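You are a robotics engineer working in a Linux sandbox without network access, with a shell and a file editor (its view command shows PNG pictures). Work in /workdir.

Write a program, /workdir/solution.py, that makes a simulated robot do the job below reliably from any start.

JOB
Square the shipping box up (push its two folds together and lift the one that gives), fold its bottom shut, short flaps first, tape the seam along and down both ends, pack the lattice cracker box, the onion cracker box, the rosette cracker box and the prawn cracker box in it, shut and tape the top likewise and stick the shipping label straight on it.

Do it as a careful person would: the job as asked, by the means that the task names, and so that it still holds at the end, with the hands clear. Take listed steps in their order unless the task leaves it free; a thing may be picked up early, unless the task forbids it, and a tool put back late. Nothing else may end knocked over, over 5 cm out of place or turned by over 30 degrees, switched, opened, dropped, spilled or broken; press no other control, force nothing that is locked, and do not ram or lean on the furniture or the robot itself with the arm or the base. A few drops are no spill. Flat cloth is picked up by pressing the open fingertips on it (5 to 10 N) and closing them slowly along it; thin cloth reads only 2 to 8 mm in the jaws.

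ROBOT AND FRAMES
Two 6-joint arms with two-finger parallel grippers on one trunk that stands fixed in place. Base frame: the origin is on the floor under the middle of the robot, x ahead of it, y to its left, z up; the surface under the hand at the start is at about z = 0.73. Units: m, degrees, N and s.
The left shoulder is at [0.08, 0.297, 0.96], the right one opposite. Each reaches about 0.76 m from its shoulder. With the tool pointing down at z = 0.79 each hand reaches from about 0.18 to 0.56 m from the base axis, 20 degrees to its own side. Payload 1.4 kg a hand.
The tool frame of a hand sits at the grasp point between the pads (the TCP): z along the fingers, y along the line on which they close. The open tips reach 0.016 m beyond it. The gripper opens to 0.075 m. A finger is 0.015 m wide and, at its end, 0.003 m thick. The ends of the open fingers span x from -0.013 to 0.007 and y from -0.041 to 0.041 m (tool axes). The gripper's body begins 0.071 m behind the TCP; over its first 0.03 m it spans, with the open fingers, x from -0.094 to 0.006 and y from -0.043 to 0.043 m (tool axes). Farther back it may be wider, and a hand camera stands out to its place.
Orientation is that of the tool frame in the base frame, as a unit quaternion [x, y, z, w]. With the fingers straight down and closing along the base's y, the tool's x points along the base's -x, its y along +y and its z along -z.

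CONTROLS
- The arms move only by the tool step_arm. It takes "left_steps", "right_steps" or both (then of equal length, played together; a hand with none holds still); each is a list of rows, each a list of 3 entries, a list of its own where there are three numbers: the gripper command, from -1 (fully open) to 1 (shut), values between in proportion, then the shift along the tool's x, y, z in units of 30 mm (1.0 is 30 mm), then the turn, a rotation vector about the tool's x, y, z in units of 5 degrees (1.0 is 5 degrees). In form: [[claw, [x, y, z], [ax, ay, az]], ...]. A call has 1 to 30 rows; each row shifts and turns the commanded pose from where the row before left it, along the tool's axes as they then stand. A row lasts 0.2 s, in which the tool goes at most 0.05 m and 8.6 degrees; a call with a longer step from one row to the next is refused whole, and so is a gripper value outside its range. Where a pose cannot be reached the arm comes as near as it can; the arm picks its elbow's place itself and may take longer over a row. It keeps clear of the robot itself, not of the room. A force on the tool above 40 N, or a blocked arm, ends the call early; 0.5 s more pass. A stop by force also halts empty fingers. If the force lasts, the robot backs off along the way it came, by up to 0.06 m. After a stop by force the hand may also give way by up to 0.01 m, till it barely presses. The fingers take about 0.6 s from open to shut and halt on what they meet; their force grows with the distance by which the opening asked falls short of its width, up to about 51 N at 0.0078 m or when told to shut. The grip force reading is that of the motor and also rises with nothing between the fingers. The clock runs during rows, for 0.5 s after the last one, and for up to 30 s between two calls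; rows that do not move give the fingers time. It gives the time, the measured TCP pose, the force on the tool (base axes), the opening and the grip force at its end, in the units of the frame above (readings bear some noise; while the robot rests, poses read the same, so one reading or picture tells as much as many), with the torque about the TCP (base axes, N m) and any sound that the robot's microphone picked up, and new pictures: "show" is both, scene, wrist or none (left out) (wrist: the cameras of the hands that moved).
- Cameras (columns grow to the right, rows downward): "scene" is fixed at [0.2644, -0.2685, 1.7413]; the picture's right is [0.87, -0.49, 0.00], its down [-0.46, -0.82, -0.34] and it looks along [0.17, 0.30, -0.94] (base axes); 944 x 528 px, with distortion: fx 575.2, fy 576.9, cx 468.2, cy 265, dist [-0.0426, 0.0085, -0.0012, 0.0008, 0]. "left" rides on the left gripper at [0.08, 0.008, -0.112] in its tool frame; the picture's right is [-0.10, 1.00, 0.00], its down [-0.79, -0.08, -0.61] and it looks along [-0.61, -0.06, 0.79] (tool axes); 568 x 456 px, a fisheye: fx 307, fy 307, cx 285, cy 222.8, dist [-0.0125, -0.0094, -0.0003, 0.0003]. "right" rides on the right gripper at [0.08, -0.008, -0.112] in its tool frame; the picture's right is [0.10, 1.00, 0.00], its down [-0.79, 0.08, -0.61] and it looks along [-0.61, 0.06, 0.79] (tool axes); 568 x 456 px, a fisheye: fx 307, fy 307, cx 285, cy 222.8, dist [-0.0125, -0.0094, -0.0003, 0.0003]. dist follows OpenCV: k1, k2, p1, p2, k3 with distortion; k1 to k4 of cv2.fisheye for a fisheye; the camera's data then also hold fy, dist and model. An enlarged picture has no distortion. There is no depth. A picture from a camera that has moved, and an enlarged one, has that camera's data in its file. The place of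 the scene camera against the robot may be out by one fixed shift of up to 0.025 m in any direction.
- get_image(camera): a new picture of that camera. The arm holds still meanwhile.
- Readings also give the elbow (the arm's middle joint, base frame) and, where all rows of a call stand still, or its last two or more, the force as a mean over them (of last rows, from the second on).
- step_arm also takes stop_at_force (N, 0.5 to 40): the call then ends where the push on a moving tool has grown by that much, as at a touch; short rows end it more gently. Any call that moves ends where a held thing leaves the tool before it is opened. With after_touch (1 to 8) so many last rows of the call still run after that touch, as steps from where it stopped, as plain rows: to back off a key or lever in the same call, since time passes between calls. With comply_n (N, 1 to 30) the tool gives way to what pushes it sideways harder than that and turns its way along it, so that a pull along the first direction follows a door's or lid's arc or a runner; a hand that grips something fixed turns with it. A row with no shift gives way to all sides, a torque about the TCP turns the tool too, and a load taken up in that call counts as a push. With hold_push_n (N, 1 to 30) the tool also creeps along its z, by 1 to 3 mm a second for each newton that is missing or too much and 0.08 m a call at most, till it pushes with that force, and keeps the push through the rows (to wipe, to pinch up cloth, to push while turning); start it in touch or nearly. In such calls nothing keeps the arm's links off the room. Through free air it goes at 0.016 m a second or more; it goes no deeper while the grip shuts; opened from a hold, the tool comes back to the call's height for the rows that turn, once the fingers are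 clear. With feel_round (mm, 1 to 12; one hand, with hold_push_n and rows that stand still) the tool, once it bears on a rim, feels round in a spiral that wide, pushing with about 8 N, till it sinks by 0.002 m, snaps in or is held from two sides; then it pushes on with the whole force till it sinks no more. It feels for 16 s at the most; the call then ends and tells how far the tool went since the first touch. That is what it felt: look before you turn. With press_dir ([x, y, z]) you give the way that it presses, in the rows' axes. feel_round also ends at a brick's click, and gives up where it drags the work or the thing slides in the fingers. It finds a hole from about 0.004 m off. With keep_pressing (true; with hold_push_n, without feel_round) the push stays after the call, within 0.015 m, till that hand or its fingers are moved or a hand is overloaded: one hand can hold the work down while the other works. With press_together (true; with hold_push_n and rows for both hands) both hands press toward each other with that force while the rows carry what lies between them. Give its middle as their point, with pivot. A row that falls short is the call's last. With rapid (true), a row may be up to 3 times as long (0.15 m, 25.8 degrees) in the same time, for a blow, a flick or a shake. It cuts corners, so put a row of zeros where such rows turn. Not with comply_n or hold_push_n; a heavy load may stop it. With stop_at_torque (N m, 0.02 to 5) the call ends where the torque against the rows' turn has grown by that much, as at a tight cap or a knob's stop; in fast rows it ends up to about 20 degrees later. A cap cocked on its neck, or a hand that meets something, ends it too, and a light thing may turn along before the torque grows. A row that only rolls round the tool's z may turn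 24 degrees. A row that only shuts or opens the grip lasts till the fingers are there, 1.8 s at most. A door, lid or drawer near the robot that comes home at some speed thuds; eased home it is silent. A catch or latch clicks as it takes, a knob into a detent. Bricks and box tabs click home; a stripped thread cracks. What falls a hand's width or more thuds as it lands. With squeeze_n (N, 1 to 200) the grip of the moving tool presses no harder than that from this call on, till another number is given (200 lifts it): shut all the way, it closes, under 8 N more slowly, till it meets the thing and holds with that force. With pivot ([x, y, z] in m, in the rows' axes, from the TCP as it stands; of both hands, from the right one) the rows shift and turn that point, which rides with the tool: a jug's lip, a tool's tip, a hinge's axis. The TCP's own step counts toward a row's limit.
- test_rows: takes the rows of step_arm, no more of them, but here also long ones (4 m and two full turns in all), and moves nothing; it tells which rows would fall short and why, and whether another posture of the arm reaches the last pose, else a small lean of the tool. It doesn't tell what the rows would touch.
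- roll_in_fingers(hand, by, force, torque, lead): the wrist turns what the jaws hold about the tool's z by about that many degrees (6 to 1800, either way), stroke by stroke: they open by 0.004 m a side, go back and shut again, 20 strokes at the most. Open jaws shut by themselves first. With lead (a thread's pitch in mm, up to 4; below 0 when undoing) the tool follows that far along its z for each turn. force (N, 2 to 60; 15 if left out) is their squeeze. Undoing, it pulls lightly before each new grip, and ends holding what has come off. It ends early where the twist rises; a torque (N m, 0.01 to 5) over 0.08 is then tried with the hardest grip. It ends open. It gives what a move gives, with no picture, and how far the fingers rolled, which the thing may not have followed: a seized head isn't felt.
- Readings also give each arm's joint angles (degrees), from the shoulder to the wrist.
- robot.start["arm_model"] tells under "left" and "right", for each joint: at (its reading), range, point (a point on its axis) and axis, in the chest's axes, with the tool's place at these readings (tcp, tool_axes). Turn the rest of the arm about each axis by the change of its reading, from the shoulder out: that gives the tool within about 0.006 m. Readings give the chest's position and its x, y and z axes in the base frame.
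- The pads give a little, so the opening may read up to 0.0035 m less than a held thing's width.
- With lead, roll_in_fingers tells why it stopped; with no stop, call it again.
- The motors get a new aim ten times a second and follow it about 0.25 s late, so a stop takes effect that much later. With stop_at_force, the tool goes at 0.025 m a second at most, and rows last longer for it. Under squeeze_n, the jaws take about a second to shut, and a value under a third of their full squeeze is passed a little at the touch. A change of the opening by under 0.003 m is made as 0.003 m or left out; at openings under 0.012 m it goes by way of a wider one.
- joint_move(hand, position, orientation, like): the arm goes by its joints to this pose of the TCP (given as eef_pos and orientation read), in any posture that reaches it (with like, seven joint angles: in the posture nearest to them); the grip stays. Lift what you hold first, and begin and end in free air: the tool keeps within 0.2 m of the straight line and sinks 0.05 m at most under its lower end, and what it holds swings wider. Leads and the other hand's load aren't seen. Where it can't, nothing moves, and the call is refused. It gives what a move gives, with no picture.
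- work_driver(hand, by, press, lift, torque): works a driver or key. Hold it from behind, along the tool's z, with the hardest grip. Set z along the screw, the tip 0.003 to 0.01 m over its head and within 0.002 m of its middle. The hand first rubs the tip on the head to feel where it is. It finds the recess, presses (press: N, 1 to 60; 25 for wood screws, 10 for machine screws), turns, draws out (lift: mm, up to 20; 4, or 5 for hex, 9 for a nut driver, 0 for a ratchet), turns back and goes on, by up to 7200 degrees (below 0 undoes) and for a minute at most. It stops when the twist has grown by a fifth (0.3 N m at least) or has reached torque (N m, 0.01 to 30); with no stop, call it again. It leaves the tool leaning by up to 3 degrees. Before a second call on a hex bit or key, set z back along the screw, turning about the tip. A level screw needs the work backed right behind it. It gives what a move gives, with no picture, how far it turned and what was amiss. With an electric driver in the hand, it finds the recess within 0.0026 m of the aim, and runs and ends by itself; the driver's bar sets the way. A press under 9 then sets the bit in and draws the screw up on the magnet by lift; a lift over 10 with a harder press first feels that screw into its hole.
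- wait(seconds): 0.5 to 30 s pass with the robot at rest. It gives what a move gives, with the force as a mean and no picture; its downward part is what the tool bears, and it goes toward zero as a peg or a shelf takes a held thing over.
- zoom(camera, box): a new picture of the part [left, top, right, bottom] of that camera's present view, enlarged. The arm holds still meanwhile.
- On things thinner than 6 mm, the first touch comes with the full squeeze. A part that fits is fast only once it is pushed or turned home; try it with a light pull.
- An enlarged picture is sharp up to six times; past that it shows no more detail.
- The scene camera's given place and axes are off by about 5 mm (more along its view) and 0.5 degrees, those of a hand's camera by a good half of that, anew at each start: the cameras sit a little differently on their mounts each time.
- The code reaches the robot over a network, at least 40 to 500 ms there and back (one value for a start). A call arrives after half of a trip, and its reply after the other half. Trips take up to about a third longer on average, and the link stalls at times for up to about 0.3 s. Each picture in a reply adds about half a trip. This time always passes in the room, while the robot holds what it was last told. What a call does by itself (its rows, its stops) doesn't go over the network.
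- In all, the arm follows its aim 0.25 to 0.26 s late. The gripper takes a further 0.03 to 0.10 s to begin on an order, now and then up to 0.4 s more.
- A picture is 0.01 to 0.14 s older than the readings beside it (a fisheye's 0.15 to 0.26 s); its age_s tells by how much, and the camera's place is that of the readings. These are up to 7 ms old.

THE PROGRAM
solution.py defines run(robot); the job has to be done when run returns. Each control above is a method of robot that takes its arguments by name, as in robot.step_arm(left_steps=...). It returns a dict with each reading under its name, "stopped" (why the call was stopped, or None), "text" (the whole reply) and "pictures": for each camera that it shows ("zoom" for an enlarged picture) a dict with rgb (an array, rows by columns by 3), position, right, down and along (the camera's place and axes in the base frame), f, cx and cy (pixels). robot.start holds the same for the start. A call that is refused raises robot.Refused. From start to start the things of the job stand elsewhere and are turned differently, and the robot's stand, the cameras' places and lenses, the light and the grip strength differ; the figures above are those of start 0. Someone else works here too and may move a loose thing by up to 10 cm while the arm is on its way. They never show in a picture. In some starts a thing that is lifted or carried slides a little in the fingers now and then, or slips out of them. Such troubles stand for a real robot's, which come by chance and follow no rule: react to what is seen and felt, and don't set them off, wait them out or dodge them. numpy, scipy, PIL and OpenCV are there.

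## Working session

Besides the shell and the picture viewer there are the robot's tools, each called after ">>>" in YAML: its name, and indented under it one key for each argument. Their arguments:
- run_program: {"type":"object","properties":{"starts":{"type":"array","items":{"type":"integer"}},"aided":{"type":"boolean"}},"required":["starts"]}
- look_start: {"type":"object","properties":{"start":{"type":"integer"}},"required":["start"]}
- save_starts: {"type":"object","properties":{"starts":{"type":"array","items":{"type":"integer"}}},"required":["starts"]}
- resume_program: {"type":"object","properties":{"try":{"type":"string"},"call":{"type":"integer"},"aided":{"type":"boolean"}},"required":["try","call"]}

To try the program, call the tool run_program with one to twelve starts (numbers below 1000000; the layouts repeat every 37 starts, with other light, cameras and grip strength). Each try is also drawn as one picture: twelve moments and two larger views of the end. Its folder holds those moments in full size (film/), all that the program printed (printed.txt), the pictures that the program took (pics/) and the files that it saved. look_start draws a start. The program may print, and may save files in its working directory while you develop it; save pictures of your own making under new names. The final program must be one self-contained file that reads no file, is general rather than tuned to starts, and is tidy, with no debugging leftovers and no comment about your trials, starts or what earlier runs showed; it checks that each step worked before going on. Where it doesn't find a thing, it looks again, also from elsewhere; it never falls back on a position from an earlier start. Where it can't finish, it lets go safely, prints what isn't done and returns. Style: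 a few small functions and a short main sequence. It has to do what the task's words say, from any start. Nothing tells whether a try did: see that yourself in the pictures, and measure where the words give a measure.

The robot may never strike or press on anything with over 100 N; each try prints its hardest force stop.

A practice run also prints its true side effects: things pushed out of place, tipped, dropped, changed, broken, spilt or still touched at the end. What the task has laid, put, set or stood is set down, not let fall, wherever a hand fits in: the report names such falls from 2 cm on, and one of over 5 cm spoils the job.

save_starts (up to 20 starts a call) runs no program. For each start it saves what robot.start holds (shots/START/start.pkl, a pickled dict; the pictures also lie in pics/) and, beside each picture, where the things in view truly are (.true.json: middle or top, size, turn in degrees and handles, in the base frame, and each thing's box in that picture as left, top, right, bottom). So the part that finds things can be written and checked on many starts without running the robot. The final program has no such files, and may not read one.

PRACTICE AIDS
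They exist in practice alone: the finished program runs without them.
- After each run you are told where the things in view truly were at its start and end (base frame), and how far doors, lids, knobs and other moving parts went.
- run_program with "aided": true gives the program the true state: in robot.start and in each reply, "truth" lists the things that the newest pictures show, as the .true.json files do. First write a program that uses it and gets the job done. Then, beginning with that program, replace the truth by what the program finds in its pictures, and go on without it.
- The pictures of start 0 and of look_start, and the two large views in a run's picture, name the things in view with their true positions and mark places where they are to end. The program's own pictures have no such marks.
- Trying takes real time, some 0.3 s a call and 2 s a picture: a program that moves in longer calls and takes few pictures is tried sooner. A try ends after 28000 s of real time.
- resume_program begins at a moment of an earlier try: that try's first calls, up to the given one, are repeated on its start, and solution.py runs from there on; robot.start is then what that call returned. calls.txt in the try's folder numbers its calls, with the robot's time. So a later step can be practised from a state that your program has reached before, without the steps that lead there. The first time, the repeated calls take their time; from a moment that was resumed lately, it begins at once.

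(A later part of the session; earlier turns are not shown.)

```bash
cd /workdir; cat src/d_scene.py src/e_poses.py
```

```text
# ---------------------------------------------------------------- what is where

def lengthwise(views, F):
    """Turns the flat box's frame the right way round: the dark slit between its upper flaps is nearer to the fold that stays down."""
    def shade(view, F):
        lines = grid(np.arange(-0.042, -0.017, 0.002), np.r_[-0.12:-0.06:0.01, 0.07:0.13:0.01], [0.002])
        u, v = np.clip(view.pixels(place(inverse(view.T) @ F, lines)), 0, view.size - 1).astype(int).T
        light, seen = view.tones[v, u, 2].reshape(13, -1), (view.free[v, u] > 0.5).reshape(13, -1).all(0)
        return ((light.max(0) - light.min(0)) * seen).sum()

    return max(F, F @ HALF_TURN, key=lambda F: sum(shade(view, F) for view in views))


class Scene:
    """The cameras' calibration and the frames of the things on the table."""

    def __init__(self, rig):
        self.rig, self.at, self.home, self.tone, self.box = rig, {}, {}, {}, None
        self.form, self.aside = dict(THINGS), {}
        self.eye, self.eye_spread = camera_pose(rig.robot.start["pictures"]["scene"]), (0.5, 0.012)

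    def blocks(self, *but):
        """The room that the things and the two walls beside the table take; until they are known, all but the nearest room."""
        if not self.at:
            return [(pose(R=spin(2, heading)) @ pose((distance + 0.1, 0, 1)), np.array([0.1, 1.5, 1]))
                    for heading, distance in ((-45, 0.62), (0, 0.62), (45, 0.6), (90, 0.45))] + [(pose((0.5, 0, TABLE)), np.array([1, 1, 0.085]))]
        blocks = [(T @ pose(self.form[name][2]), np.array(self.form[name][3]))
                  for name, T in self.at.items() if name not in but + ("table",)]
        walls = [((0, 0.72, 0.5), (1.5, 0.1, 1)), ((0.48, 0, 0.5), (0.1, 1.5, 1))] * ("walls" not in but)
        blocks += self.box.blocks() if self.box and "box" not in but else []
        return blocks + [(self.at["table"] @ pose(p), np.array(half)) for p, half in walls]

    def room(self, frames, outline, but=(), overhang=0.03):
        """Scores frames of a thing by how far its outline is from other things, the trunk and the table's edge."""
        P = place(frames, outline) * [1, 1, 0] + 0.75 * Z
        gap = overhang - block_gap(P, 0, (self.at["table"], TABLE_TOP))
        for block in self.blocks(*but) + [(raised(TRUNK[0], -0.07), TRUNK[1])]:
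            gap = np.minimum(gap, block_gap(P, 0, block))
        return 500 * gap.min(-1)

    def views(self, target):
        """Pictures from the scene camera and from each hand whose camera faces the target."""
        arms = [arm for arm in self.rig.arms if unit(place(inverse(arm.pose @ arm.mount), target))[2] > 0.6]
        return [self.view(arm) for arm in [None] + arms]

    def transit(self, arm, goal, width=None, but=(), **options):
        self.rig.transit(arm, goal, self.blocks(*but), width, **options)

    def view(self, arm=None, spread=(0.6, 0.0025)):
        """A new picture from a hand's camera or, with no arm, from the scene camera."""
        name = arm.name if arm else "scene"
        picture = self.rig.robot.get_image(camera=name)["pictures"][name]
        view = View(picture, arm.pose @ arm.mount if arm else self.eye, spread if arm else self.eye_spread, self.tone.get(name, 0.))
        for each in self.rig.arms:
            view.hide_arm(each, each is arm)
        return view

    def balance(self, name, views):
        """Takes the tone of the bare table as a camera's zero."""
        tones = []
        for view in views:
            uv = view.pixels(place(inverse(view.T), grid(np.arange(0.36, 0.62, 0.005), np.arange(-0.5, 0.2, 0.005), [TABLE])))
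            u, v = uv[((uv > 0) & (uv < view.size)).all(1)].astype(int).T
            tones += list(view.tones[v, u][view.free[v, u] > 0.5])
        tones = np.array([t for t in tones if t[1] - t[0] > 0.05])
        check(len(tones) > 100, "the %s camera does not show the table" % name)
        self.tone[name] = np.median(tones[tones[:, 2] > np.percentile(tones[:, 2], 90) - 0.3], 0)
        for view in views:
            view.tones -= self.tone[name]

    def everywhere(self, name):
        """The spots on the table at which a thing may lie."""
        if name == "leaflet":
            spots = grid(np.arange(-0.05, 0.19, 0.015), np.arange(-0.3, 0.3, 0.015), range(-25, 26, 5))
        else:
            step, turn, most = dict(flat=(0.025, 10, 180), gun=(0.018, 9, 180), label=(0.014, 15, 75)).get(name, (0.014, 24, 180))
            spots = grid(np.arange(-0.38, 0.3, step), np.arange(-0.6, 0.6, step), range(-most, most, turn))
        return np.c_[place(self.at["table"], spots * [1, 1, 0])[:, :2], spots[:, 2] + heading_of(self.at["table"])]

    def candidates(self, name, form, views, spots):
        """Fits one form of a thing at the spots where it seems to be; its first faces have to show, as they tell its heading."""
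        (faces, colours), z, middle, half = form
        others, fits = self.blocks(name, "walls"), []
        for spot in itertools.islice(search([view.without(others) for view in views], (faces, colours), z, spots), 9):
            T = level(spot, z) @ pose(middle)
            seeing = [view.without([(B, size) for B, size in others if length((B - view.T)[:3, 3]) < length((T - view.T)[:3, 3])])
                      for view in views]
            seeing.sort(key=lambda view: -view.shows(place(T, grid(*[(-1, 0, 1)] * 3) * half)) / (0.6 + length((T - view.T)[:3, 3])))
            fit = Fit(lambda x: moved(level(x, z), faces), colours, spot, (0.02, 0.02, 15), seeing[:5], max(0.012, max(half) / 6), 0.008)
            fits.append((fit.share * (fit.covariance[2, 2] < 2.5 ** 2 and fit.hits[:7].sum() > 7), fit.x, form))
            if len(fits) > (name in CRACKERS) and max(share for share, _, _ in fits) > (0.7 if len(fits) < 4 else 0.55):
                break
        return fits

    def find(self, name, views, spots=None):
        """Looks for a thing at the spots, or all over the table, and notes its frame if it shows well enough.

        A thing that has been in a hand may lie on another of its faces.
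        """
        forms = [THINGS[name]] + FALLEN.get(name, []) * (name in self.aside)
        fits = [fit for form in forms for fit in self.candidates(name, form, views, self.everywhere(name) if spots is None else spots)]
        share, spot, form = max(fits, key=lambda fit: fit[0] + 0.04 * (fit[2] is self.form[name]))
        if share < 0.5:
            return False
        self.at[name], self.form[name] = level(spot, form[1]), form
        if name == "flat":
            self.at[name] = lengthwise(views, self.at[name])
        return True

    def recheck(self, name):
        """Looks at a thing again before it is touched, and returns how far it is from where it was."""
        before = self.at[name]
        views = self.views(before[:3, 3])
        near = grid(*[np.linspace(-1, 1, 5)] * 3) * [0.015, 0.015, 8] + spot_of(before)
        around = grid(*[np.arange(-0.13, 0.13, 0.013)] * 2, range(-180, 180, 12)) + spot_of(before)
        if not (self.find(name, views, near) or self.find(name, views, around)):
            aims = [arm.aim for arm in self.rig.arms]
            self.seek(name)
            if apart(self.at[name], before) < 0.03:
                for arm, aim in zip(self.rig.arms, aims):
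                    self.transit(arm, aim)
        return apart(self.at[name], before)

    def whole(self, names):
        """A model of the named things as they stand."""
        return model(*[(moved(self.at[n], faces[None]), colour) for n in names for faces, colour in zip(*THINGS[n][0])])

    def refine(self, views):
        """Fits all known things to the views at once; the first view is the scene camera's, which is corrected too."""
        names = list(self.at)
        fit = Fit(lambda x: np.vstack([moved(level(spot, THINGS[n][1]), THINGS[n][0][0]) for n, spot in zip(names, x.reshape(-1, 3))]),
                  self.whole(names)[1], np.concatenate([spot_of(self.at[n]) for n in names]), (0.02, 0.02, 5) * len(names), views, 0)
        self.at = {n: level(spot, THINGS[n][1]) for n, spot in zip(names, fit.x.reshape(-1, 3))}
        self.eye = views[0].T = nudged(views[0].T, fit.nudges[0])

    def postures(self, arm, count, targets, liked=()):
        """Unlike poses of a hand from which its camera shows the targets, and from some of them the liked points."""
        share = RANDOM.uniform(size=(6, 6000))
        R = down(arm.side * (45 - 135 * share[0]), 65 * share[1]) @ spin(2, 220 * share[2] - 110)
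        T = pose(np.c_[0.15 + 0.4 * share[3], arm.side * (0.55 * share[4] - 0.1), 0.88 + 0.14 * share[5]], R)
        rays = unit(place(inverse(T @ arm.mount), np.array([*targets, *liked])))
        seen = (rays[..., 2] > 0.72) & (rays[..., 1] < 0.2)
        T = T[(arm.margin(T) > 10) & seen[:, :len(targets)].all(1) & (seen.all(1) | (RANDOM.uniform(size=len(T)) < 0.03))]
        T = T[arm.clearance(T, self.blocks(), OPEN, self.rig.other(arm).spheres(), 0.8) > 0.04]
        check(len(T), "the %s hand has no room to look" % arm.name)
        q, chosen = arm.ik(T), [0]
        while len(chosen) < count:
            chosen.append(length(q[:, None] - q[chosen]).min(1).argmax())
        return T[sorted(set(chosen), key=lambda i: q[i, 5])]

    def calibrate(self, shots, names, rounds):
        """Finds the joints' offsets and the cameras' seats from hand pictures of these things, which it shifts to suit."""
        faces, colours = self.whole(names)
        spread = np.r_[([2] * 5 + [3] + [0.3] * 3 + [0.003] * 3) * 2, 0.03, 0.03, 3]
        z = np.r_[np.concatenate([np.r_[arm.offset, arm.seat] for arm in self.rig.arms]), 0, 0, 0] / spread

        def predicted(z, arm, q):
            own = (z * spread)[12 * (arm.side < 0):][:12]
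            return inverse(level((z * spread)[24:], 0)) @ arm.fk(q + own[:6]) @ arm.camera @ nudged(pose(), own[6:])

        for reach, start in rounds:
            sights = []
            for arm, q, view in shots:
                view.T, view.spread = predicted(z, arm, q), np.repeat(start, 3)
                fit = Fit(lambda x: faces, colours, [], [], [view], reach, 0.02)
                weight = np.linalg.cholesky(np.linalg.inv(fit.covariance + np.diag(np.repeat((0.35, 0.0015), 3) ** 2))).T
                sights += [(arm, q, nudged(view.T, fit.nudges[0]), weight)] * bool(fit.share > 0.55)
            z = least_squares(lambda z: np.concatenate([z] + [w @ difference(predicted(z, arm, q), T) for arm, q, T, w in sights]),
                              z, loss="soft_l1", f_scale=1.5, max_nfev=10).x
        world = level((z * spread)[24:], 0)
        self.eye, self.at = world @ self.eye, {name: world @ T for name, T in self.at.items()}
        for arm, q, view in shots:
            view.T, view.spread = world @ predicted(z, arm, q), np.repeat((0.6, 0.0025), 3)
        for arm, own in zip(self.rig.arms, (z * spread)[:24].reshape(2, 12)):
            check(sum(sight[0] is arm for sight in sights) > 1, "the %s camera does not show the things" % arm.name)
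            change, arm.offset, arm.seat = own[:6] - arm.offset, own[:6], own[6:]
            arm.q, arm.aim = arm.q + change, arm.fk(arm.ik(arm.aim) + change)

    def park(self, arm):
        """Folds an arm up out of the way."""
        self.transit(arm, arm.fk(arm.folded))

    def watch(self, arm, T, width=None):
        """Takes a hand aside, to where its camera overlooks the work in frame T."""
        x, y, z, pitch = grid((0.31, 0.27, 0.35, 0.22, 0.17), (0.38, 0.33, 0.28, 0.22, 0.16), (0.98, 1.03), (42, 32, 22)).T
        poses = pose(np.c_[x, T[1, 3] + y * arm.side, z], down(-arm.side * np.degrees(np.arctan2(y, T[0, 3] - x)), pitch))
        cost = 150 * np.maximum(0.34 - np.hypot(y, T[0, 3] - x), 0) + (42 - pitch) / 10
        self.transit(arm, arm.easiest(pose(), poses, self.blocks(), cost=cost)[0], width)

    def look_around(self):
        """Pictures from each hand in unlike postures, and one from the scene camera with the arms pieced out."""
        shots, overviews = [], []
        for arm in self.rig.arms:
            self.park(arm)
        for arm, far in zip(self.rig.arms, ((0.5, 0.2, TABLE), (0.3, -0.45, TABLE))):
            for i, T in enumerate(self.postures(arm, 7, [(0.43, -0.16, TABLE)], [far])):
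                self.transit(arm, T)
                self.rig.grip(arm, OPEN, 1)
                shots.append((arm, arm.q, self.view(arm)))
                overviews += [self.view()] if i % 2 == 0 else []
            self.balance(arm.name, [view for owner, _, view in shots if owner is arm])
            self.park(arm)
        overview = self.view()
        for view in overviews:
            overview.tones = np.where(overview.free[..., None] > 0, overview.tones, view.tones)
            overview.free = np.maximum(overview.free, view.free)
        self.balance("scene", [overview])
        return shots, overview

    def survey(self):
        """Finds everything, and calibrates the arms and cameras on the way."""
        shots, overview = self.look_around()
        views = [overview] + [view for _, _, view in shots]
        spots = grid(np.arange(0.2, 0.7, 0.025), np.arange(-0.5, 0.2, 0.025), range(-180, 0, 10))
        self.at["flat"] = level(next(search(views, *THINGS["flat"][:2], spots, 1)), THINGS["flat"][1])
        self.calibrate(shots, ["flat"], ((0.05, (3, 0.015)), (0.02, (1.5, 0.007))))
        faces, colours = self.whole(["flat"])
        overview.T = nudged(overview.T, Fit(lambda x: faces, colours, [], [], [overview], 0.04).nudges[0])
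        spots = grid(np.arange(0.3, 0.85, 0.02), np.arange(-0.55, 0.1, 0.02), range(-60, 20, 3))
        spot = next(search(views, TABLE_RIM, TABLE, spots, 1, 400))
        self.at["table"] = level(Fit(lambda x: moved(level(x, TABLE), THINGS["table"][0][0]), ["table"], spot, (0.03, 0.03, 3), views, 0, 0.03).x, TABLE)
        missing = [name for name in list(THINGS)[1:] if not self.find(name, views)]
        self.refine(views)
        self.calibrate(shots, [name for name in self.at if name not in ("table", "leaflet")], ((0.008, (1, 0.005)),))
        overview.T = self.eye
        self.refine(views)
        self.eye_spread = (0.08, 0.001)
        for name in missing:
            self.find(name, views) or self.seek(name)
        self.home = dict(self.at)

    def seek(self, name, arm=None):
        """Looks for a thing again, from the scene camera and with the hands over one part of the table after another."""
        left, right = self.rig.arms
        parts = [(left, 0.4), (right, -0.4), (left, 0.1), (right, -0.1)]
        for arm, across in sorted(parts, key=lambda part: part[0] is not (arm or left)):
            if len(arm.held) == 0 and arm.jaws > 0.05:
                views = []
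                for T in self.postures(arm, 2, [place(self.at["table"], (-0.2, across, 0))]):
                    self.rig.transit(arm, T, self.blocks(name))
                    views.append(self.view(arm))
                self.park(arm)
                if self.find(name, views + [self.view()]):
                    return
        raise Trouble("the %s was not found" % name)

# ---------------------------------------------------------------- hand poses in the box's frame
# Side 1 is the left hand and the left end of the box, side -1 the right.

FLAT, STANDING, UPRIGHT = THINGS["flat"][1], 0.861, 0.786
LID = 0.055
LEAD = -4


def inward(side):
    return 90 - 90 * side


def flap_grip(side, angle=0., wall=-1, along=0.065, pitch=40):
    """A grip on the near (-1) or far (1) upper flap, by the end on this side."""
    hinge = pose((0, 0.082 * wall, 0.051), spin(0, wall * angle))
    return hinge @ pose((-side * along, 0, 0.06), down(inward(side), pitch))


def near_grip(shear):
    """Grips on the near flap that keep clear of the short flap, which stands close behind it in a sheared box."""
    along = np.clip(0.085 - 0.038 / np.tan(np.radians(min(shear, 80))), -0.02, 0.065)
    return lambda side, angle=0.: flap_grip(side, angle, -1, along)


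def end_grip(side, angle=0.):
    """A grip on the very end of the far flap, which leaves the box's top free."""
    return flap_grip(side, angle, 1, 0.097, 74)


def on_flap(heading, angle, reach, aside, lean, tilt=0.):
    """Fingertips on the outside of the upper flap that folds toward the heading."""
    hinge = (-0.11, 0, 0.047) if heading % 180 == 0 else (-0.082, 0, 0.051)
    point = spin(2, heading) @ (hinge + spin(1, angle) @ [-0.002, 0, reach])
    return tip_at(point + aside, spin(0, tilt) @ down(heading, lean), np.interp(angle, (30, 90), (SLANTED_EDGE, STRAIGHT_EDGE)))


def on_short_flap(side, angle, aside=0.):
    """Two fingertips, which take a short flap down into the box."""
    stages = (0, 45, 80, 100, 140, 165)
    reach, y, lean, tilt = (np.interp(angle, stages, values) for values in (
        (0.062, 0.067, 0.063, 0.061, 0.058, 0.058), (aside, 0.6 * aside, 0, 0.004, 0.012, 0.012),
        (28, 36, 38, 38, 24, 10), (12, 12, 7, 7, 12, 12)))
    return on_flap(inward(side), angle, reach, y * Y, lean, tilt)


def holding_short_flap(angle):
    """The right hand's shut fingers, which keep to the near half of their flap."""
    reach, y, lean = (np.interp(angle, (0, 45, 60, 95), values) for values in (
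        (0.062, 0.067, 0.065, 0.054), (0, 0, -0.009, -0.02), (30, 38, 40, 48)))
    return on_flap(180, angle, reach, y * Y, lean)


def on_near_flap(angle):
    reach, x, lean = (np.interp(angle, (0, 50, 85), values) for values in ((0.062, 0.065, 0.056), (0.01, 0.01, 0.04), (22, 38, 40)))
    return on_flap(90, angle, reach, x * X, lean)


def on_far_flap(angle, width):
    """The left hand's far finger on the far flap; its other finger comes down on the near flap."""
    reach = np.interp(angle, (30, 90), (0.064, 0.06)) * toward(angle)
    return tip_at((-0.055, 0.082 - reach[1] - width / 2, 0.053 + reach[0]), down(0, 45), 0.003)


def on_right_wall(shear):
    return tip_at((0.112, -0.08, 0.022) + 0.125 * toward(shear), down(172, 60), SLANTED_EDGE)


def on_lid(z):
    """The left hand flat on the far flap, out of the tape gun's way."""
    return tip_at((-0.02, 0.058, LID + z), down(-55, 72), STRAIGHT_EDGE)


def rolling(x, z, tilt, y=0.):
    """The gun's frame with its roller at x, y and z over the lid, and the handle leading to the left by tilt."""
    R = spin(1, -tilt) @ np.array([[0, 1, 0], [0, 0, -1], [-1, 0, 0]])
    return pose(np.array([x, y, LID + z]) - R @ ROLLER, R)


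def in_box(x, y, z, lean=0.):
    """The left hand with a cracker box whose middle is at x, y, z."""
    return pose((x, y, z), spin(0, lean)) @ CRACKER_GRIP


def clamps(side):
    """Shut fingers on a long wall: for each stage of turning the box over, poses to choose from.

    They stand nearly square to the wall, since slanted fingertips slide on card.
    """
    slant, roll = grid((30, 60, 90), range(-15, 106, 20)).T
    R = spin(1, slant) @ down(-76 * side, 90)
    return np.array([tip_at((-0.012, 0.084 * side, z), R @ spin(2, side * (slant - roll + 68 - turn))) for z, turn in (
        (-0.04, 0), (0.01, 15), (0.028, 45), (0.028, 75), (0.028, 105), (0.015, 135), (-0.012, 135), (-0.037, 135))])


def at_fold(side, x):
    """In the flat box's frame: shut fingers on the table beside a fold, in several slants to choose from."""
    return np.array([tip_at((-side * x, -0.01, -0.0065), spin(0, slant) @ spin(1, -side * (16 + 2 * side)) @ down(90), edge)
                     for slant, edge in ((15, STRAIGHT_EDGE), (28, STRAIGHT_EDGE), (-14, SLANTED_EDGE))])


def pressing(arm, P):
    """In the base frame: fingertips on points, leaning as their distance from the shoulder asks."""
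    d = P - arm.axis
    pitch = np.interp(length(d[..., :2]), (0.3, 0.6, 0.7), (5, 35, 55))
    return tip_at(P, down(np.degrees(np.arctan2(d[..., 1], d[..., 0])), pitch), STRAIGHT_EDGE)


def flat_hand(pitch, roll):
    """Fingers that point along x and close vertically."""
    return down(0, pitch) @ spin(2, 90 * np.asarray(roll))


LIFTING_GRIP = flap_grip(1, 0, 1, 0.05, 45)
SCOOP = [shifted(pose((0, 0.082, 0.131), spin(0, -33)) @ pose((0, -0.082, -0.131)) @ LIFTING_GRIP, d)
         for d in ((0, 0.008, 0.032), (0, 0, 0), (0, 0.005, 0), (-0.03, 0.12, -0.03))]
CRACKER_GRIP = pose((0.018, 0, 0.003), down(0, 43))
GUN_GRIP, TAPING_GRIP = pose((0.042, 0, -0.004), down(180, np.array([-7, -10])))
```

```bash
cd /workdir; cat src/e_things.py src/x_main.py
```

```text
# ---------------------------------------------------------------- the tape gun and the cracker boxes

def from_above(places, z, ends, pitches):
    """Grips across a thing's y."""
    x, end, pitch = grid(places, ends, pitches).T
    return pose(np.c_[x, 0 * x, z + 0 * x], down(end, pitch))


LOOSE = ("gun",) + CRACKERS
HANDLE_GRIPS = np.vstack([from_above([0.025], -0.004, [0], range(10, 51, 10)), from_above([0.03], -0.004, [180], range(-30, 31, 10))])
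CRACKER_GRIPS = from_above((-0.022, 0, 0.022), 0.003, (0, 180), range(-30, 61, 10))
NOSE_GRIPS = pose(ROLLER + 0.008 * Z, down(*grid((-30, 150), range(-20, 41, 10)).T))
GUN_STEPS = grid(*[np.arange(-0.16, 0.17, 0.02)] * 2, range(-60, 61, 15))
PACKING_GRIPS = np.array([CRACKER_GRIP, HALF_TURN @ CRACKER_GRIP])
SLANTS = grid((0, -11, 11, -22, 22), (0, -6, 6), (0, -11, 11))


def holding(arm, name, grip):
    """Notes that the arm holds a thing by this grip."""
    T, arm.grip = inverse(grip), grip
    if name == "gun":
        arm.carry([[*place(T, HUB), 0.055], [*place(T, ROLLER), 0.022], [*place(T, -0.05 * X), 0.02]], 5, place(T, 0.11 * X), place(T, ROLLER), name)
    else:
        arm.carry([[*place(T, x * X), 0.03] for x in (-0.025, 0.025)], 0.5, name=name)
    return arm


def hovering(T):
    return raised(backed(T, 0.035), 0.04)


def handling(scene, arm, name, T):
    """How easily the open hand gets to poses at a thing."""
    arm, blocks = copy.copy(arm), scene.blocks(name)
    arm.carry(None)
    return np.minimum(np.minimum(*(arm.ease(pose(), P, blocks, 0.07, TABLE - 0.014) for P in (T, hovering(T)))), 8)


def slanted(scene, arm, name, T, grips):
    """For each grip on a thing in frame T, the easiest slant of it, which the jaws straighten as they shut, and its score."""
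    R = spin(2, SLANTS[:, 2]) @ spin(0, SLANTS[:, 0]) @ spin(1, SLANTS[:, 1])
    poses = pose(grips[:, None, :3, 3], R @ grips[:, None, :3, :3])
    score = handling(scene, arm, name, T @ poses) - np.abs(SLANTS) @ [1 / 6, 1 / 8, 1 / 4]
    return poses[np.arange(len(grips)), score.argmax(1)], score.max(1)


def on_edge(scene, name):
    return scene.form[name][1] > THINGS[name][1] + 0.002


def readiness(scene, name):
    """The easiest of the grips by which a thing is used, and its score."""
    arm, grips = (scene.rig.right, GUN_GRIP[None]) if name == "gun" else (scene.rig.left, PACKING_GRIPS)
    score = slanted(scene, arm, name, scene.at[name], grips)[1] - 99 * on_edge(scene, name)
    return grips[score.argmax()], score.max()


def take(scene, arm, name, grip):
    """Takes a thing up; returns whether it lay as expected and is in the hand."""
    rig, before, form = scene.rig, scene.at[name], scene.form[name]
    slant = slanted(scene, arm, name, before, grip[None])[0][0]
    scene.transit(arm, hovering(before @ slant), OPEN)
    scene.recheck(name)
    T = scene.at[name]
    T = T @ HALF_TURN if name in CRACKERS and T[:3, 0] @ before[:3, 0] < 0 else T
    if apart(T, before) > 0.025 or scene.form[name][1] != form[1]:
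        return False
    rig.settle({arm: blend(T @ slant, hovering(T @ slant), 0.7)})
    rig.settle({arm: T @ slant}, tolerance=0.003)
    rig.grip(arm, 0, 4, squeeze_n=200 if name == "gun" else 25)
    if abs(arm.width - (0.022 if name == "gun" else 2 * form[3][1] - 0.001)) > 0.007:
        rig.grip(arm, OPEN)
        rig.go({arm: hovering(arm.pose)})
        scene.recheck(name)
        return False
    found = (inverse(T) @ arm.pose)[:3] * [[1], [0], [1]]
    holding(arm, name, pose(found[:, 3], frame(found[:, 2], found[:, 0])))
    scene.aside[name] = scene.at.pop(name)
    rig.go({arm: hovering(T @ slant)}, speed=0.015)
    return still_held(scene, arm, name)


def still_held(scene, arm, name):
    """Whether a thing is still in the hand; if it has slipped out, it is looked for."""
    if arm.width > 0.012:
        return True
    arm.carry(None)
    scene.rig.grip(arm, OPEN, 1)
    scene.seek(name, arm)
    return False


def regard_gun(scene):
    """Finds by the right hand's camera how the gun sits in the fingers, in which it sags; returns whether it showed."""
    right, (faces, colours) = scene.rig.right, THINGS["gun"][0]
    pads = pose(right.grip[:3, 3])
    right.carry(None)

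    def grip(x):
        return nudged(pads, x) @ inverse(pads) @ right.grip

    fit = Fit(lambda x: moved(right.pose @ inverse(grip(x)), faces), colours, np.zeros(6), (1, 6, 1, 0.005, 0.001, 0.002),
              [scene.view(right, (0.2, 0.001))], 0.015, 0.004)
    holding(right, "gun", grip(fit.x * (fit.share > 0.5)))
    return fit.share > 0.5


def put(scene, arm, name, T):
    """Sets the thing in the hand down in frame T."""
    if name == "gun" and arm.side < 0:
        regard_gun(scene)
    rig, goal = scene.rig, T @ slanted(scene, arm, name, T, arm.grip[None])[0][0]
    scene.transit(arm, hovering(goal), speed=0.025)
    rig.settle({arm: blend(goal, hovering(goal), 0.4)}, tries=1)
    if still_held(scene, arm, name):
        rig.go({arm: (raised(goal, -0.004), -2 * Z)}, learn=0.5, touching=[arm], speed=0.006)
        arm.carry(None)
        rig.go({arm: raised(goal, -0.002)}, speed=0.006)
        rig.grip(arm, OPEN)
        rig.go({arm: hovering(arm.pose)}, speed=0.02)
        scene.at[name] = level(spot_of(T), T[2, 3])
        scene.recheck(name)


def free_frames(scene, name, z):
    """Frames in which a thing has room on its side of the table, scored by how far they are from the work and the edges."""
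    if name == "gun":
        spots, outline = grid(np.arange(0, 0.6, 0.025), np.arange(-0.75, -0.35, 0.025), range(-70, 101, 10)), GUN_OUTLINE
    else:
        spots, outline = grid(np.arange(0.2, 0.7, 0.025), np.arange(0.05, 0.6, 0.025), range(0, 360, 30)), CRACKER_OUTLINE
    frames = level(spots, z)
    frames = frames[scene.room(frames, outline, (name,), -0.01) > 5]
    P = place(frames, outline)
    inside = -block_gap(P, 0, (scene.at["table"], TABLE_TOP)).max(1)
    return frames, 60 * np.minimum(length(P[..., :2] - [0.45, -0.1]).min(1), 0.36) + 40 * np.minimum(inside, 0.08)


def move(scene, name, frames, worth):
    """Moves a thing to the one of the frames that is worth most and can be reached."""
    plans, family = [], HANDLE_GRIPS if name == "gun" else CRACKER_GRIPS[np.abs(CRACKER_GRIPS[:, 0, 3]) < scene.form[name][3][0]]
    for arm in scene.rig.arms:
        here = slanted(scene, arm, name, scene.at[name], family)[1]
        for k in np.argsort(-here)[:12]:
            if here[k] > max(here.max() - 4, -12):
                there = handling(scene, arm, name, frames @ family[k]) if len(frames) > 1 else slanted(scene, arm, name, frames, family[[k]])[1]
                score = 3 * np.minimum(np.minimum(there, here[k]), 5) + here[k] / 3 + worth
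                plans.append((score.max(), arm, frames[score.argmax()], family[k]))
    check(plans, "the %s is out of reach" % name)
    _, arm, T, grip = max(plans, key=lambda plan: plan[0])
    if name in CRACKERS:
        scene.park(scene.rig.other(arm))
    if take(scene, arm, name, grip):
        put(scene, arm, name, T)
    if name in CRACKERS and arm.side < 0:
        scene.park(arm)


def handle_reach(scene, frames):
    return handling(scene, scene.rig.right, "gun", frames[:, None] @ HANDLE_GRIPS[::2]).max(1)


def next_drag(scene):
    """The gun's frames on a short, free way to where its handle can be reached, and the grip by which to pull it."""
    distance, heading = grid(np.arange(0.06, 0.25, 0.02), range(-53, 18, 10)).T
    frames = scene.at["gun"] @ pose(np.linspace(0, 1, 5)[:, None, None] * distance[:, None] * toward(heading))
    room = scene.room(frames, GUN_OUTLINE[3:], ("gun",), -0.01)
    way = frames[:, (handle_reach(scene, frames[-1]) - 15 * distance + np.minimum(room.min(0) - min(room[0, 0], 4), 0)).argmax()]
    return way, NOSE_GRIPS[handling(scene, scene.rig.right, "gun", way[:, None] @ NOSE_GRIPS).min(0).argmax()]


def drag_gun(scene):
    """Pulls the gun out by its nose, for its handle cannot be reached under the trunk."""
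    rig, right = scene.rig, scene.rig.right
    way, grip = next_drag(scene)
    scene.transit(right, hovering(way[0] @ grip), OPEN)
    if scene.recheck("gun") < 0.03:
        way = scene.at["gun"] @ inverse(way[0]) @ way
        rig.settle({right: blend(grip, hovering(grip), 0.7)}, way[0])
        rig.settle({right: grip}, way[0], tolerance=0.003)
        rig.grip(right, 0, 4, squeeze_n=25)
        rig.go({right: list(way @ grip)}, learn=0.5, speed=0.01)
        rig.go({right: right.pose})
        scene.at["gun"] = level(spot_of(right.pose @ inverse(grip)), way[0, 2, 3])
        rig.grip(right, OPEN)
        rig.go({right: hovering(right.pose)}, speed=0.02)
        scene.recheck("gun")


def clear_away(scene, name):
    """Moves a thing to where it is out of the way, and easy to take up for its use; one that stands on edge is laid over."""
    arm, grips = (scene.rig.right, GUN_GRIP[None]) if name == "gun" else (scene.rig.left, PACKING_GRIPS)
    if name == "gun" and slanted(scene, arm, name, scene.at[name], HANDLE_GRIPS)[1].max() < 1:
        return drag_gun(scene)
    frames, score = free_frames(scene, name, THINGS[name][1])
    check(len(frames), "there is no room for the %s" % name)
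    ready = handling(scene, arm, name, frames[:, None] @ grips).max(1)
    if on_edge(scene, name):
        half = scene.form[name][3]
        R = spin(0, 60) if half[0] > half[1] else spin(1, 75)
        frames = frames @ pose((np.abs(R[2]) @ half + TABLE - THINGS[name][1]) * Z, R)
    move(scene, name, frames, np.maximum(ready, ready / 5) + score)


# ---------------------------------------------------------------- the job

def make_room(box):
    """Moves the things that are in the way of the work, or that the left hand cannot reach."""
    scene, rig = box.scene, box.rig
    stations = [opening_station(box), standing_station(box), turning_station(box), packing_station(box)]
    stations += [short_flap_station(box, arm) for arm in rig.arms] + [taping_station(box, z) for z in (STANDING, UPRIGHT)]
    for _ in range(4):
        if readiness(scene, "gun")[1] < 3:
            clear_away(scene, "gun")
    for station in stations:
        ideal, best = station.best(LOOSE)
        hindering = LOOSE if station.best()[1] < min(7, best - 2) else ()
        for name in sorted(hindering, key=lambda name: -length((scene.at[name] - ideal)[:3, 3])):
            others = tuple(other for other in hindering if other != name)
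            hindering = others if station.best(others)[1] >= min(7, best - 2) else hindering
        for name in hindering:
            clear_away(scene, name)
    for name in CRACKERS:
        alone = copy.copy(scene)
        alone.at, alone.box = {key: T for key, T in scene.at.items() if key == name or key not in CRACKERS}, None
        if slanted(alone, rig.left, name, scene.at[name], CRACKER_GRIPS)[1].max() < 1:
            clear_away(scene, name)


def tidy_up(box):
    """Puts the gun back, as near to where it lay as there is room."""
    scene, home = box.scene, box.scene.home["gun"]

    def nearness(frames):
        return -100 * length(place(frames, GUN_OUTLINE) - place(home, GUN_OUTLINE)).mean(-1)

    scene.park(box.rig.left)
    frames = level(spot_of(home) + GUN_STEPS, home[2, 3])
    frames = frames[scene.room(frames, GUN_OUTLINE[3:], ("gun",), 0) > 2]
    frames = frames[handle_reach(scene, frames) > 3]
    frames = frames[np.argsort(-nearness(frames))[:20]]
    for _ in range(3):
        if len(frames) and nearness(scene.at["gun"]) < nearness(frames[0]) - 2.5:
            move(scene, "gun", frames, nearness(frames))
    scene.park(box.rig.right)


def recover(box):
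    """Frees both hands, and looks at the box and at what has been dropped."""
    scene, rig = box.scene, box.rig
    for arm in rig.arms:
        if arm.holds:
            rig.go({arm: [arm.pose, raised(arm.pose, 0.05)]}, speed=0.015)
        else:
            box.leave(arm)
    for arm in rig.arms:
        if arm.holds in LOOSE:
            put(scene, arm, arm.holds, scene.aside[arm.holds])
        scene.watch(arm, box.T, None if arm.holds else OPEN)
    box.locate()
    for name in LOOSE:
        if name not in scene.at and name not in box.packed:
            scene.seek(name)


CLOSING = (fold_short_flaps, fold_long_flaps, tape_seam)
STEPS = (make_room, unfold, stand_up, *CLOSING, turn_over, pack, *CLOSING, take_label, stick_label, tidy_up, check_label)


def due(box, number):
    """The number of the step to go on with, by the look of the box, after this one has failed."""
    if STEPS[number] not in (unfold, stand_up, *CLOSING):
        return number - (STEPS[number] is pack)
    if box.lying:
        return STEPS.index(unfold if box.shear < 12 else stand_up)
    first = STEPS.index(fold_short_flaps, 0 if box.empty else STEPS.index(pack))
    return first + int(box.upper[[LEFT, RIGHT]].min() > 78 and box.shear > 75)


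def work(box, number=0):
    """Does the steps from this one on, and returns those that are left undone."""
    setbacks = 0
    while number < len(STEPS) and setbacks < 8:
        if succeeds(STEPS[number], box):
            number += 1
        elif any(succeeds(recover, box) for _ in range(3)):
            number, setbacks = due(box, number), setbacks + 1
        else:
            break
    return STEPS[number:]


def run(robot):
    scene, undone = Scene(Rig(robot)), STEPS
    if any(succeeds(Scene.survey, scene) for _ in range(2)):
        undone = work(Box(scene, scene.at.pop("flat") @ LYING, 2))
    if undone:
        print("Not done:", ", ".join(step.__name__.replace("_", " ") for step in undone))
```

```bash
cd /workdir; cat src/f_box.py
```

```text
# ---------------------------------------------------------------- the shipping box

FOOTPRINT = grid((-0.11, -0.04, 0.04, 0.11), (-0.08, 0, 0.08), [0])
LEFT, RIGHT, NEAR, FAR = range(4)
BOTTOM_UP, TOP_UP = (dict(upper=np.full(4, angle), lower=np.full(4, 90 - angle)) for angle in (90., 0.))
RESTS = (pose(UPRIGHT * Z), pose(0.844 * Z, spin(1, -90)), pose(0.814 * Z, spin(0, 90)))
FOLDS = ((0, 0, 0, 0), (90, 0, 0, 0), (0, 90, 0, 0), (90, 45, 0, 15), (90, 90, 0, 0), (90, 90, 0, 30), (90, 90, 0, 55),
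         (90, 90, 45, 30), (90, 90, 53, 53), (90, 90, 90, 90))


def skew(shear, wall):
    """From the middle of a sheared box to the frame that fits its near (-1) or far (1) wall."""
    return pose(0.081 * wall * (toward(shear) - Y))


def prised(shear):
    """From the frame of the flat box to that of the box that lies there opened a little."""
    return pose((-0.02, 0, 0)) @ LYING @ skew(2, -1) @ skew(shear, 1)


class Station:
    """Some work at the box: the height of its frame, the spot liked for it, the turns allowed and the hands' goals."""

    def __init__(self, scene, z, liked, turns, goals, outline=FOOTPRINT):
        self.scene, self.z, self.liked, self.turns, self.goals, self.outline = scene, z, liked, np.array(turns), goals, outline

    def rate(self, frames, but=(), least=-10):
        """Scores frames by their room and by how easy the goals are.

        A goal may hold several poses, of which the easiest counts, or several stages of those.
        """
        blocks, score = self.scene.blocks("box", *but), self.scene.room(frames, self.outline, ("box",) + but)
        for arm, goal in self.goals:
            good = score > least
            score[good] = np.minimum(score[good], arm.ease(frames[good, None, None], goal, blocks, 0.04, least=least).min(1).max(1))
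        return score

    def best(self, but=(), enough=14):
        """A frame at which the goals are easy, as near to the liked spot as may be, and its score."""
        spots = grid(np.arange(0.26, 0.6, 0.012), np.arange(-0.34, 0.12, 0.012), self.liked[2] + self.turns)
        costs, best = length((spots - self.liked) * [25, 25, 0.12]), (-np.inf, None, None)
        for part in np.array_split(costs.argsort(), 12):
            if enough - costs[part[0]] > best[0]:
                frames = level(spots[part], self.z)
                score = self.rate(frames, but, max(-15, best[0] + costs[part[0]]))
                best = max(best, *zip(np.minimum(score, enough) - costs[part], frames, score), key=lambda choice: choice[0])
        return best[1:]


class Box:
    """The opened box: the frame of its middle, its shear, and the angles of its upper and lower flaps."""

    def __init__(self, scene, T, shear):
        self.scene, self.rig, self.T, self.shear = scene, scene.rig, T, shear
        self.upper, self.lower = np.zeros((2, 4))
        self.grip, self.taped, self.packed = None, False, []
        scene.box = self

    @property
    def empty(self):
        return self.lower.max() < 45

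    @property
    def lying(self):
        return self.T[2, 2] < 0.7

    def wall(self, wall):
        return self.T @ skew(self.shear, wall)

    def faces(self):
        return carton(self.shear, self.upper, self.lower)

    def blocks(self):
        return [(pose(middle, frame(np.cross(a, b), a)), np.array([length(a), length(b), 0.002]))
                for middle, a, b in moved(self.T, self.faces())]

    def fit(self, views, lost, reach, shear, bend):
        """Fits the frame, the shear and the upper flaps to views; returns the share of the outline that shows.

        If the box is lost, it is sought first, turned by up to that angle.
        """
        if lost:
            spots = grid(*[np.arange(-0.14, 0.14, 0.013) * (1 + lost / 200)] * 2, range(-lost, lost + 1, 8)) + self.T[:3, 3] * [1, 1, 0]
            spot = next(search(views, model((moved(pose(R=self.T[:3, :3]), self.faces()), "card")), self.T[2, 3], spots, 1))
            self.T, reach = level(spot, self.T[2, 3]) @ pose(R=self.T[:3, :3]), 0.02
        near = self.wall(-1)
        fit = Fit(lambda x: moved(nudged(near, x[:6]) @ skew(x[6], 1), carton(x[6], x[7:], self.lower)), ["card"] * 12,
                  np.r_[np.zeros(6), self.shear, self.upper],
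                  np.r_[[5 if lost else 1] * 2, 400 * reach, reach, reach, 0.011 if lost else 0.003, shear, np.broadcast_to(bend, 4)], views, reach)
        self.shear, self.upper = fit.x[6], fit.x[7:]
        self.T = nudged(near, fit.x[:6] * [0, 0, 1, 1, 1, 0]) @ skew(self.shear, 1)
        return fit.share

    def look(self, reach=0.015, shear=2, bend=5, or_else=(), unlikely=(), searches=(0, 40)):
        """Corrects what is known of the box from pictures, and returns how far it is from where it was.

        or_else and unlikely list other states that it may be in.
        """
        views, before, tried = self.scene.views(self.T[:3, 3]), self.T, []
        for lost in searches:
            for doubt, state in [(0, {})] + [(0.03, state) for state in or_else] + [(0.12, state) for state in unlikely]:
                box = copy.copy(self)
                vars(box).update(state)
                share = box.fit(views, lost, reach, shear, bend)
                area = sum(view.covered(box.blocks(), "card", before[:3, 3]) for view in views)
                tried.append((share + 40 * area - doubt - 0.04 * bool(lost), share, box))
            _, share, box = max(tried, key=lambda trial: trial[0])
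            if share > (0.45 if lost else 0.58):
                vars(self).update(vars(box))
                return length(self.T[:3, 3] - before[:3, 3])
        raise Trouble("the box is not where it should be")

    def locate(self):
        """Finds the box anew, however it has come to lie, and how far its flaps are folded."""
        spots, states = [spot_of(self.T) + (0, 0, turn) for turn in (0, 180)], []
        if self.empty and not self.taped:
            plain = dict(upper=np.zeros(4))
            states += [dict(plain, T=level(spots[0], STANDING), shear=shear) for shear in (15, 42, 70, 90)]
            states += [dict(plain, T=level(spot, FLAT) @ prised(shear), shear=shear) for spot in spots for shear in (2, 25, 50, 80)]
        elif self.taped and not self.packed:
            states += [dict(BOTTOM_UP, T=level(spots[0], STANDING))]
            states += [dict(TOP_UP, T=level(spot, 0) @ rest) for spot in spots for rest in RESTS]
        self.look(0.02, 8, 8, states, searches=[88])
        if not self.lying and self.shear > 52:
            self.look(0.015, 4, 12, [dict(upper=np.array(angles, float)) for angles in FOLDS])
        if self.lying and self.shear < 12:
            self.T, self.shear = lengthwise(self.scene.views(self.T[:3, 3]), level(spot_of(self.T), FLAT)) @ LYING, 2

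    def take(self, arm, wall, grip):
        """Grips the near or far upper flap; grip gives the hand's pose for its side and the flap's angle."""
        def goal():
            return self.wall(wall) @ grip(arm.side, self.upper[FAR if wall > 0 else NEAR])

        for _ in range(4):
            away = self.way_off(arm, goal())
            self.scene.transit(arm, shifted(goal(), away), 0.06 if self.shear > 55 else 0.04)
            if self.look() > 0.02:
                continue
            self.rig.settle({arm: shifted(goal(), 0.6 * away)}, tries=1)
            self.rig.settle({arm: goal()})
            self.rig.grip(arm, 0, 4, squeeze_n=200)
            if arm.width > 0.001:
                return self.hold(arm, wall)
            self.leave(arm)
        raise Trouble("the %s hand got no grip on the flap" % arm.name)

    def hold(self, arm, wall):
        self.grip = arm, wall, inverse(self.wall(wall)) @ arm.pose

    def bend(self, grip, angle):
        """Turns the flap that is held to this angle."""
        arm, wall, _ = self.grip
        flap = FAR if wall > 0 else NEAR
        held = arm.pose @ inverse(grip(arm.side, self.upper[flap]))
        for stage in np.linspace(self.upper[flap], angle, int(abs(angle - self.upper[flap]) / 20 + 1.6))[1:]:
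            self.rig.settle({arm: grip(arm.side, stage)}, held)
            self.upper[flap] = stage
        self.hold(arm, wall)

    def leave(self, arm):
        self.grip = None if self.grip and self.grip[0] is arm else self.grip
        self.rig.grip(arm, 0.052, 2)
        self.rig.go({arm: shifted(arm.pose, self.way_off(arm, arm.pose))}, speed=0.02)

    def way_off(self, arm, T):
        """The shift that takes open fingers off a flap: back along them as far as the arm can, else out past its edge."""
        ways = np.array([(0.07, 0.035), (0.04, 0.05), (0.015, 0.06), (-0.005, 0.07)]) @ [-T[:3, 2], self.T[:3, 2]]
        return arm.easiest(pose(), shifted(T, ways), self.scene.blocks("box"))[0][:3, 3] - T[:3, 3]

    def carry(self, goal, lift):
        """Takes the box by the flap that is held to a new frame, with its lowest edge lift above the table."""
        arm, wall, grip = self.grip
        grip, faces = skew(self.shear, wall) @ grip, self.faces()
        corners = (grid([1], (-1, 1), (-1, 1)) @ faces).reshape(-1, 3)
        way = [blend(self.T, goal, share) for share in np.linspace(0, 1, 7)]
        way = [raised(B, TABLE + lift - place(B, corners)[:, 2].min()) for B in way]
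        arm.carry(None, 1.2, inverse(grip)[:3, 3])
        for stage in (way[:3], way[3:5], way[5:]):
            self.rig.go({arm: [B @ grip for B in stage]}, learn=0.6, speed=0.015, turn=5)
        arm.carry(None)
        self.rig.settle({arm: goal @ grip}, learn=0.6)
        check(arm.width > 0.001, "the box slipped out of the %s hand" % arm.name)
        self.T = goal


def next_slide(scene, F, goal, outline, points):
    """The best stage on the way from frame F to the goal, and the points at which the hands press for that."""
    rig, blocks = scene.rig, scene.blocks("box")
    way = spot_of(goal) - spot_of(F)
    way[2] = wrapped(way[2])
    steps = np.vstack([way, grid(*[np.arange(-0.12, 0.13, 0.02)] * 2, range(-36, 37, 9))])
    frames = level(spot_of(F) + steps * np.linspace(0, 1, 4)[:, None, None], F[2, 3])
    room = scene.room(frames, outline, ("box",))
    fine = (room.min(0) > min(2, room[0, 0] - 3)) & (np.abs(steps) < (0.15, 0.15, 46)).all(1)
    for i in np.argsort(length((steps - way) * [1, 1, 0.003]) + ~fine)[:200]:
        P = place(frames[:, i], points)
        easy = [np.minimum(arm.ease(pose(), pressing(arm, P), blocks, 0.02).min(0), 10) for arm in rig.arms]
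        score = np.minimum(easy[0][:, None], easy[1]) * ((P[:, :, None, 1] - P[:, None, :, 1]).min(0) > 0.115)
        if score.max() > 4:
            pair = np.unravel_index((score + 15 * length(points[:, None] - points) * (score > 4)).argmax(), score.shape)
            return frames[1:, i], dict(zip(rig.arms, points[list(pair)]))
    raise Trouble("the box cannot be slid to where it is needed")


def slide(box, station, points, lying=pose()):
    """Slides the flat or the closed box, under two pressing hands, to where the work at it is easy."""
    scene, rig = box.scene, box.rig
    goal, best = station.best(enough=12)

    def hands(F, z=0., force=0.):
        return {arm: (raised(pressing(arm, place(F, point)), z), -force * Z) for arm, point in chosen.items()}

    for _ in range(7):
        F = box.T @ inverse(lying)
        if station.rate(F[None])[0] > min(7, best - 3) or apart(F, goal) < 0.018:
            return
        frames, chosen = next_slide(scene, F, goal, station.outline, points)
        for arm, (T, _) in hands(F, 0.015).items():
            scene.transit(arm, backed(T, 0.03), 0.02)
        if box.look(0.015, 0.1, 0.1) > 0.02:
            continue
        rig.go(hands(box.T @ inverse(lying), 0.015), speed=0.015)
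        rig.go(hands(box.T @ inverse(lying), 0, 5), learn=0.6, touching=rig.arms, speed=0.007)
        for F in frames:
            rig.go(hands(F, 0, 5), learn=0.6, touching=rig.arms, speed=0.01)
        box.T = F @ lying
        for _ in range(4):
            box.look(0.025, 0.1, 0.1)
            lack = difference(frames[-1] @ lying, box.T)
            if apart(frames[-1] @ lying, box.T) < 0.01 or length(lack[3:]) > 0.05:
                break
            F = nudged(F, lack)
            rig.go(hands(F, 0, 5), learn=0.3, touching=rig.arms, speed=0.007)
            box.T = nudged(box.T, lack / 2)
        rig.go({arm: [arm.pose, backed(arm.pose, 0.06)] for arm in rig.arms}, speed=0.015)
        box.look(0.02, 0.1, 0.1)


# ---------------------------------------------------------------- squaring up

FLAT_OUTLINE = grid(np.linspace(-0.19, 0.19, 7), np.linspace(-0.13, 0.13, 5), [0])


def opening_station(box):
    (left, right), (x, y, heading) = box.rig.arms, spot_of(box.T)
    goals = [(left, (at_fold(1, 0.214), 20 * X - 6 * Z)), (right, at_fold(-1, 0.22)), (right, shifted(at_fold(-1, 0.06), 0.16 * Z))]
    goals += [(left, prised(25) @ skew(25, 1) @ T) for T in SCOOP]
    return Station(box.scene, FLAT, (x, y, np.clip(wrapped(heading + 90), -20, 15) - 90), range(-42, 43, 6), goals, FLAT_OUTLINE)


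def prise(box, first):
    """Pushes the flat box's two folds together and lifts the right one, so that the box stays a little open.

    The right fingertips try heights about the first: too low, the fold does not give; too high, they ride over it.
    """
    scene, rig, (left, right) = box.scene, box.rig, box.rig.arms
    F = box.T @ inverse(LYING)
    pin, pusher = (arm.easiest(F, at_fold(arm.side, 0.217), scene.blocks("box"), 0)[0] for arm in rig.arms)
    scene.transit(left, F @ raised(pin, 0.05), 0)
    scene.transit(right, F @ raised(pusher, 0.05), 0)
    if box.look(0.015, 0.1, 0.1) > 0.02:
        return
    F = box.T @ inverse(LYING)
    rig.settle({left: raised(pin, 0.02), right: raised(pusher, 0.02)}, F)
    rig.go({left: raised(pin, -0.014), right: raised(pusher, -0.014)}, F, speed=0.005)
    pin, pusher = (pose((inverse(F) @ arm.pose)[:3, 3], T[:3, :3]) for arm, T in ((left, pin), (right, pusher)))

    def push(stages):
        """Stages are the force and the height of the right hand; returns how far that is from where it landed."""
        rig.go({left: [(pin, 0.9 * max(force, 3) * X - 6 * Z) for force, _ in stages],
                right: [(shifted(pusher, (x + 0.016 * (force == 0), 0, z)), -force * X) for force, z in stages]}, F, speed=0.01)
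        return (inverse(F) @ right.pose - pusher)[[0, 2], 3]

    rig.go({left: [(pin, -6 * Z), (pin, 3 * X - 6 * Z)], right: [raised(pusher, 0.008), shifted(pusher, (-0.075, 0, 0.006))]}, F, speed=0.012)
    x, bias = (inverse(F) @ right.pose - pusher)[[0, 2], 3] - [0, 0.006]
    for height in np.maximum(first + np.array([0, -0.002, 0.002, -0.004, 0.001]), 0.001):
        for _ in range(4):
            reached, z = push([(0, height - bias), (4, height - bias)])
            bias += z - height
            if abs(z - height) < 0.001:
                break
        x = reached
        if x - push([(10, height), (12, height + 0.025), (26, height + 0.03), (24, height + 0.07)])[0] > 0.025:
            arc = [shifted(pusher, (x - 0.162, 0, 0) + 0.162 * toward(angle)[[0, 2, 1]]) for angle in (55, 80, 60, 45, 28)]
            rig.go({left: (pin, 4 * X - 6 * Z), right: [(T, -4 * X) for T in arc[:2]] + arc[2:]}, F, speed=0.015)
            break
        push([(12, height), (0, height)])
    rig.go({left: [pin, shifted(pin, (-0.02, 0, 0.1))], right: shifted(inverse(F) @ right.pose, (0.03, 0, 0.05))}, F, speed=0.015)
    box.look(0.02, 6, 2, [dict(T=F @ prised(25), shear=25)])


def unfold(box):
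    for height in (0.0065, 0.004, 0.002, 0.0055, 0.003):
        slide(box, opening_station(box), grid((-0.15, -0.08, 0.08, 0.15), (-0.08, 0, 0.08), [0.004]), LYING)
        prise(box, height)
        if box.shear > 12:
            return
        box.shear, box.upper, box.T = 2, np.zeros(4), level(spot_of(box.T), FLAT) @ LYING
    raise Trouble("the flat box would not open")


def standing_station(box):
    left = box.rig.left
    goals = [(left, raised(skew(42, 1) @ LIFTING_GRIP, z)) for z in (0, 0.05)] + [(left, skew(42, -1) @ near_grip(42)(1))]
    return Station(box.scene, STANDING, (0.44, -0.08, -70), range(-30, 61, 10), goals, FOOTPRINT @ [X, toward(42), Z])


def stand_up(box):
    """Takes the lying box by the flap on top and stands it on its top flaps."""
    scene, rig, left = box.scene, box.rig, box.rig.left
    grip = LIFTING_GRIP
    goal = standing_station(box).best()[0]
    scene.watch(rig.right, min(goal, box.T, key=lambda T: T[1, 3]))
    for _ in range(3):
        scene.transit(left, raised(box.wall(1) @ SCOOP[0], 0.05), 0.064)
        if box.look(0.015, 4, 2) < 0.02:
            break
    for T in SCOOP[:2]:
        rig.settle({left: T}, box.wall(1))
    left.jaws = 0
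    rig.go({left: SCOOP[2]}, box.wall(1), hold=5, squeeze_n=6)
    rig.go({left: SCOOP[3]}, box.wall(1), speed=0.012)
    rig.grip(left, 0, squeeze_n=200)
    check(left.width > 0.001, "the left hand got no grip on the flap")
    box.shear, box.grip = 42, (left, 1, grip)
    box.T = left.pose @ inverse(skew(42, 1) @ grip)
    box.carry(goal, 0.03)
    box.leave(left)
    box.look(0.02, 10)


def square(box):
    """Bends the walls' creases past square, so that they spring back by little."""
    rig, (left, right), B = box.rig, box.rig.arms, box.wall(-1)
    held, start = inverse(B) @ left.pose, shifted(on_right_wall(box.shear), 0.05 * X)
    lifted = [raised(on_right_wall(shear), 0.025) for shear in (60, 85, 100, 114, 95, 75, 60)]
    box.scene.transit(right, B @ raised(start, 0.025), 0)
    rig.settle({left: raised(held, 0.025)}, B)
    rig.go({right: lifted[:3]}, B, speed=0.015)
    rig.settle({left: raised(held, 0.025), right: lifted[3]}, B)
    rig.go({left: raised(held, 0.025), right: lifted[4:]}, B, speed=0.015)
    rig.settle({left: raised(held, -0.003), right: shifted(lifted[-1], 0.03 * X)}, B)
    box.shear, box.T = 68, B @ skew(68, 1)
    box.look(0.015, 8)
    check(box.shear > 52, "the box did not stay square")
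```

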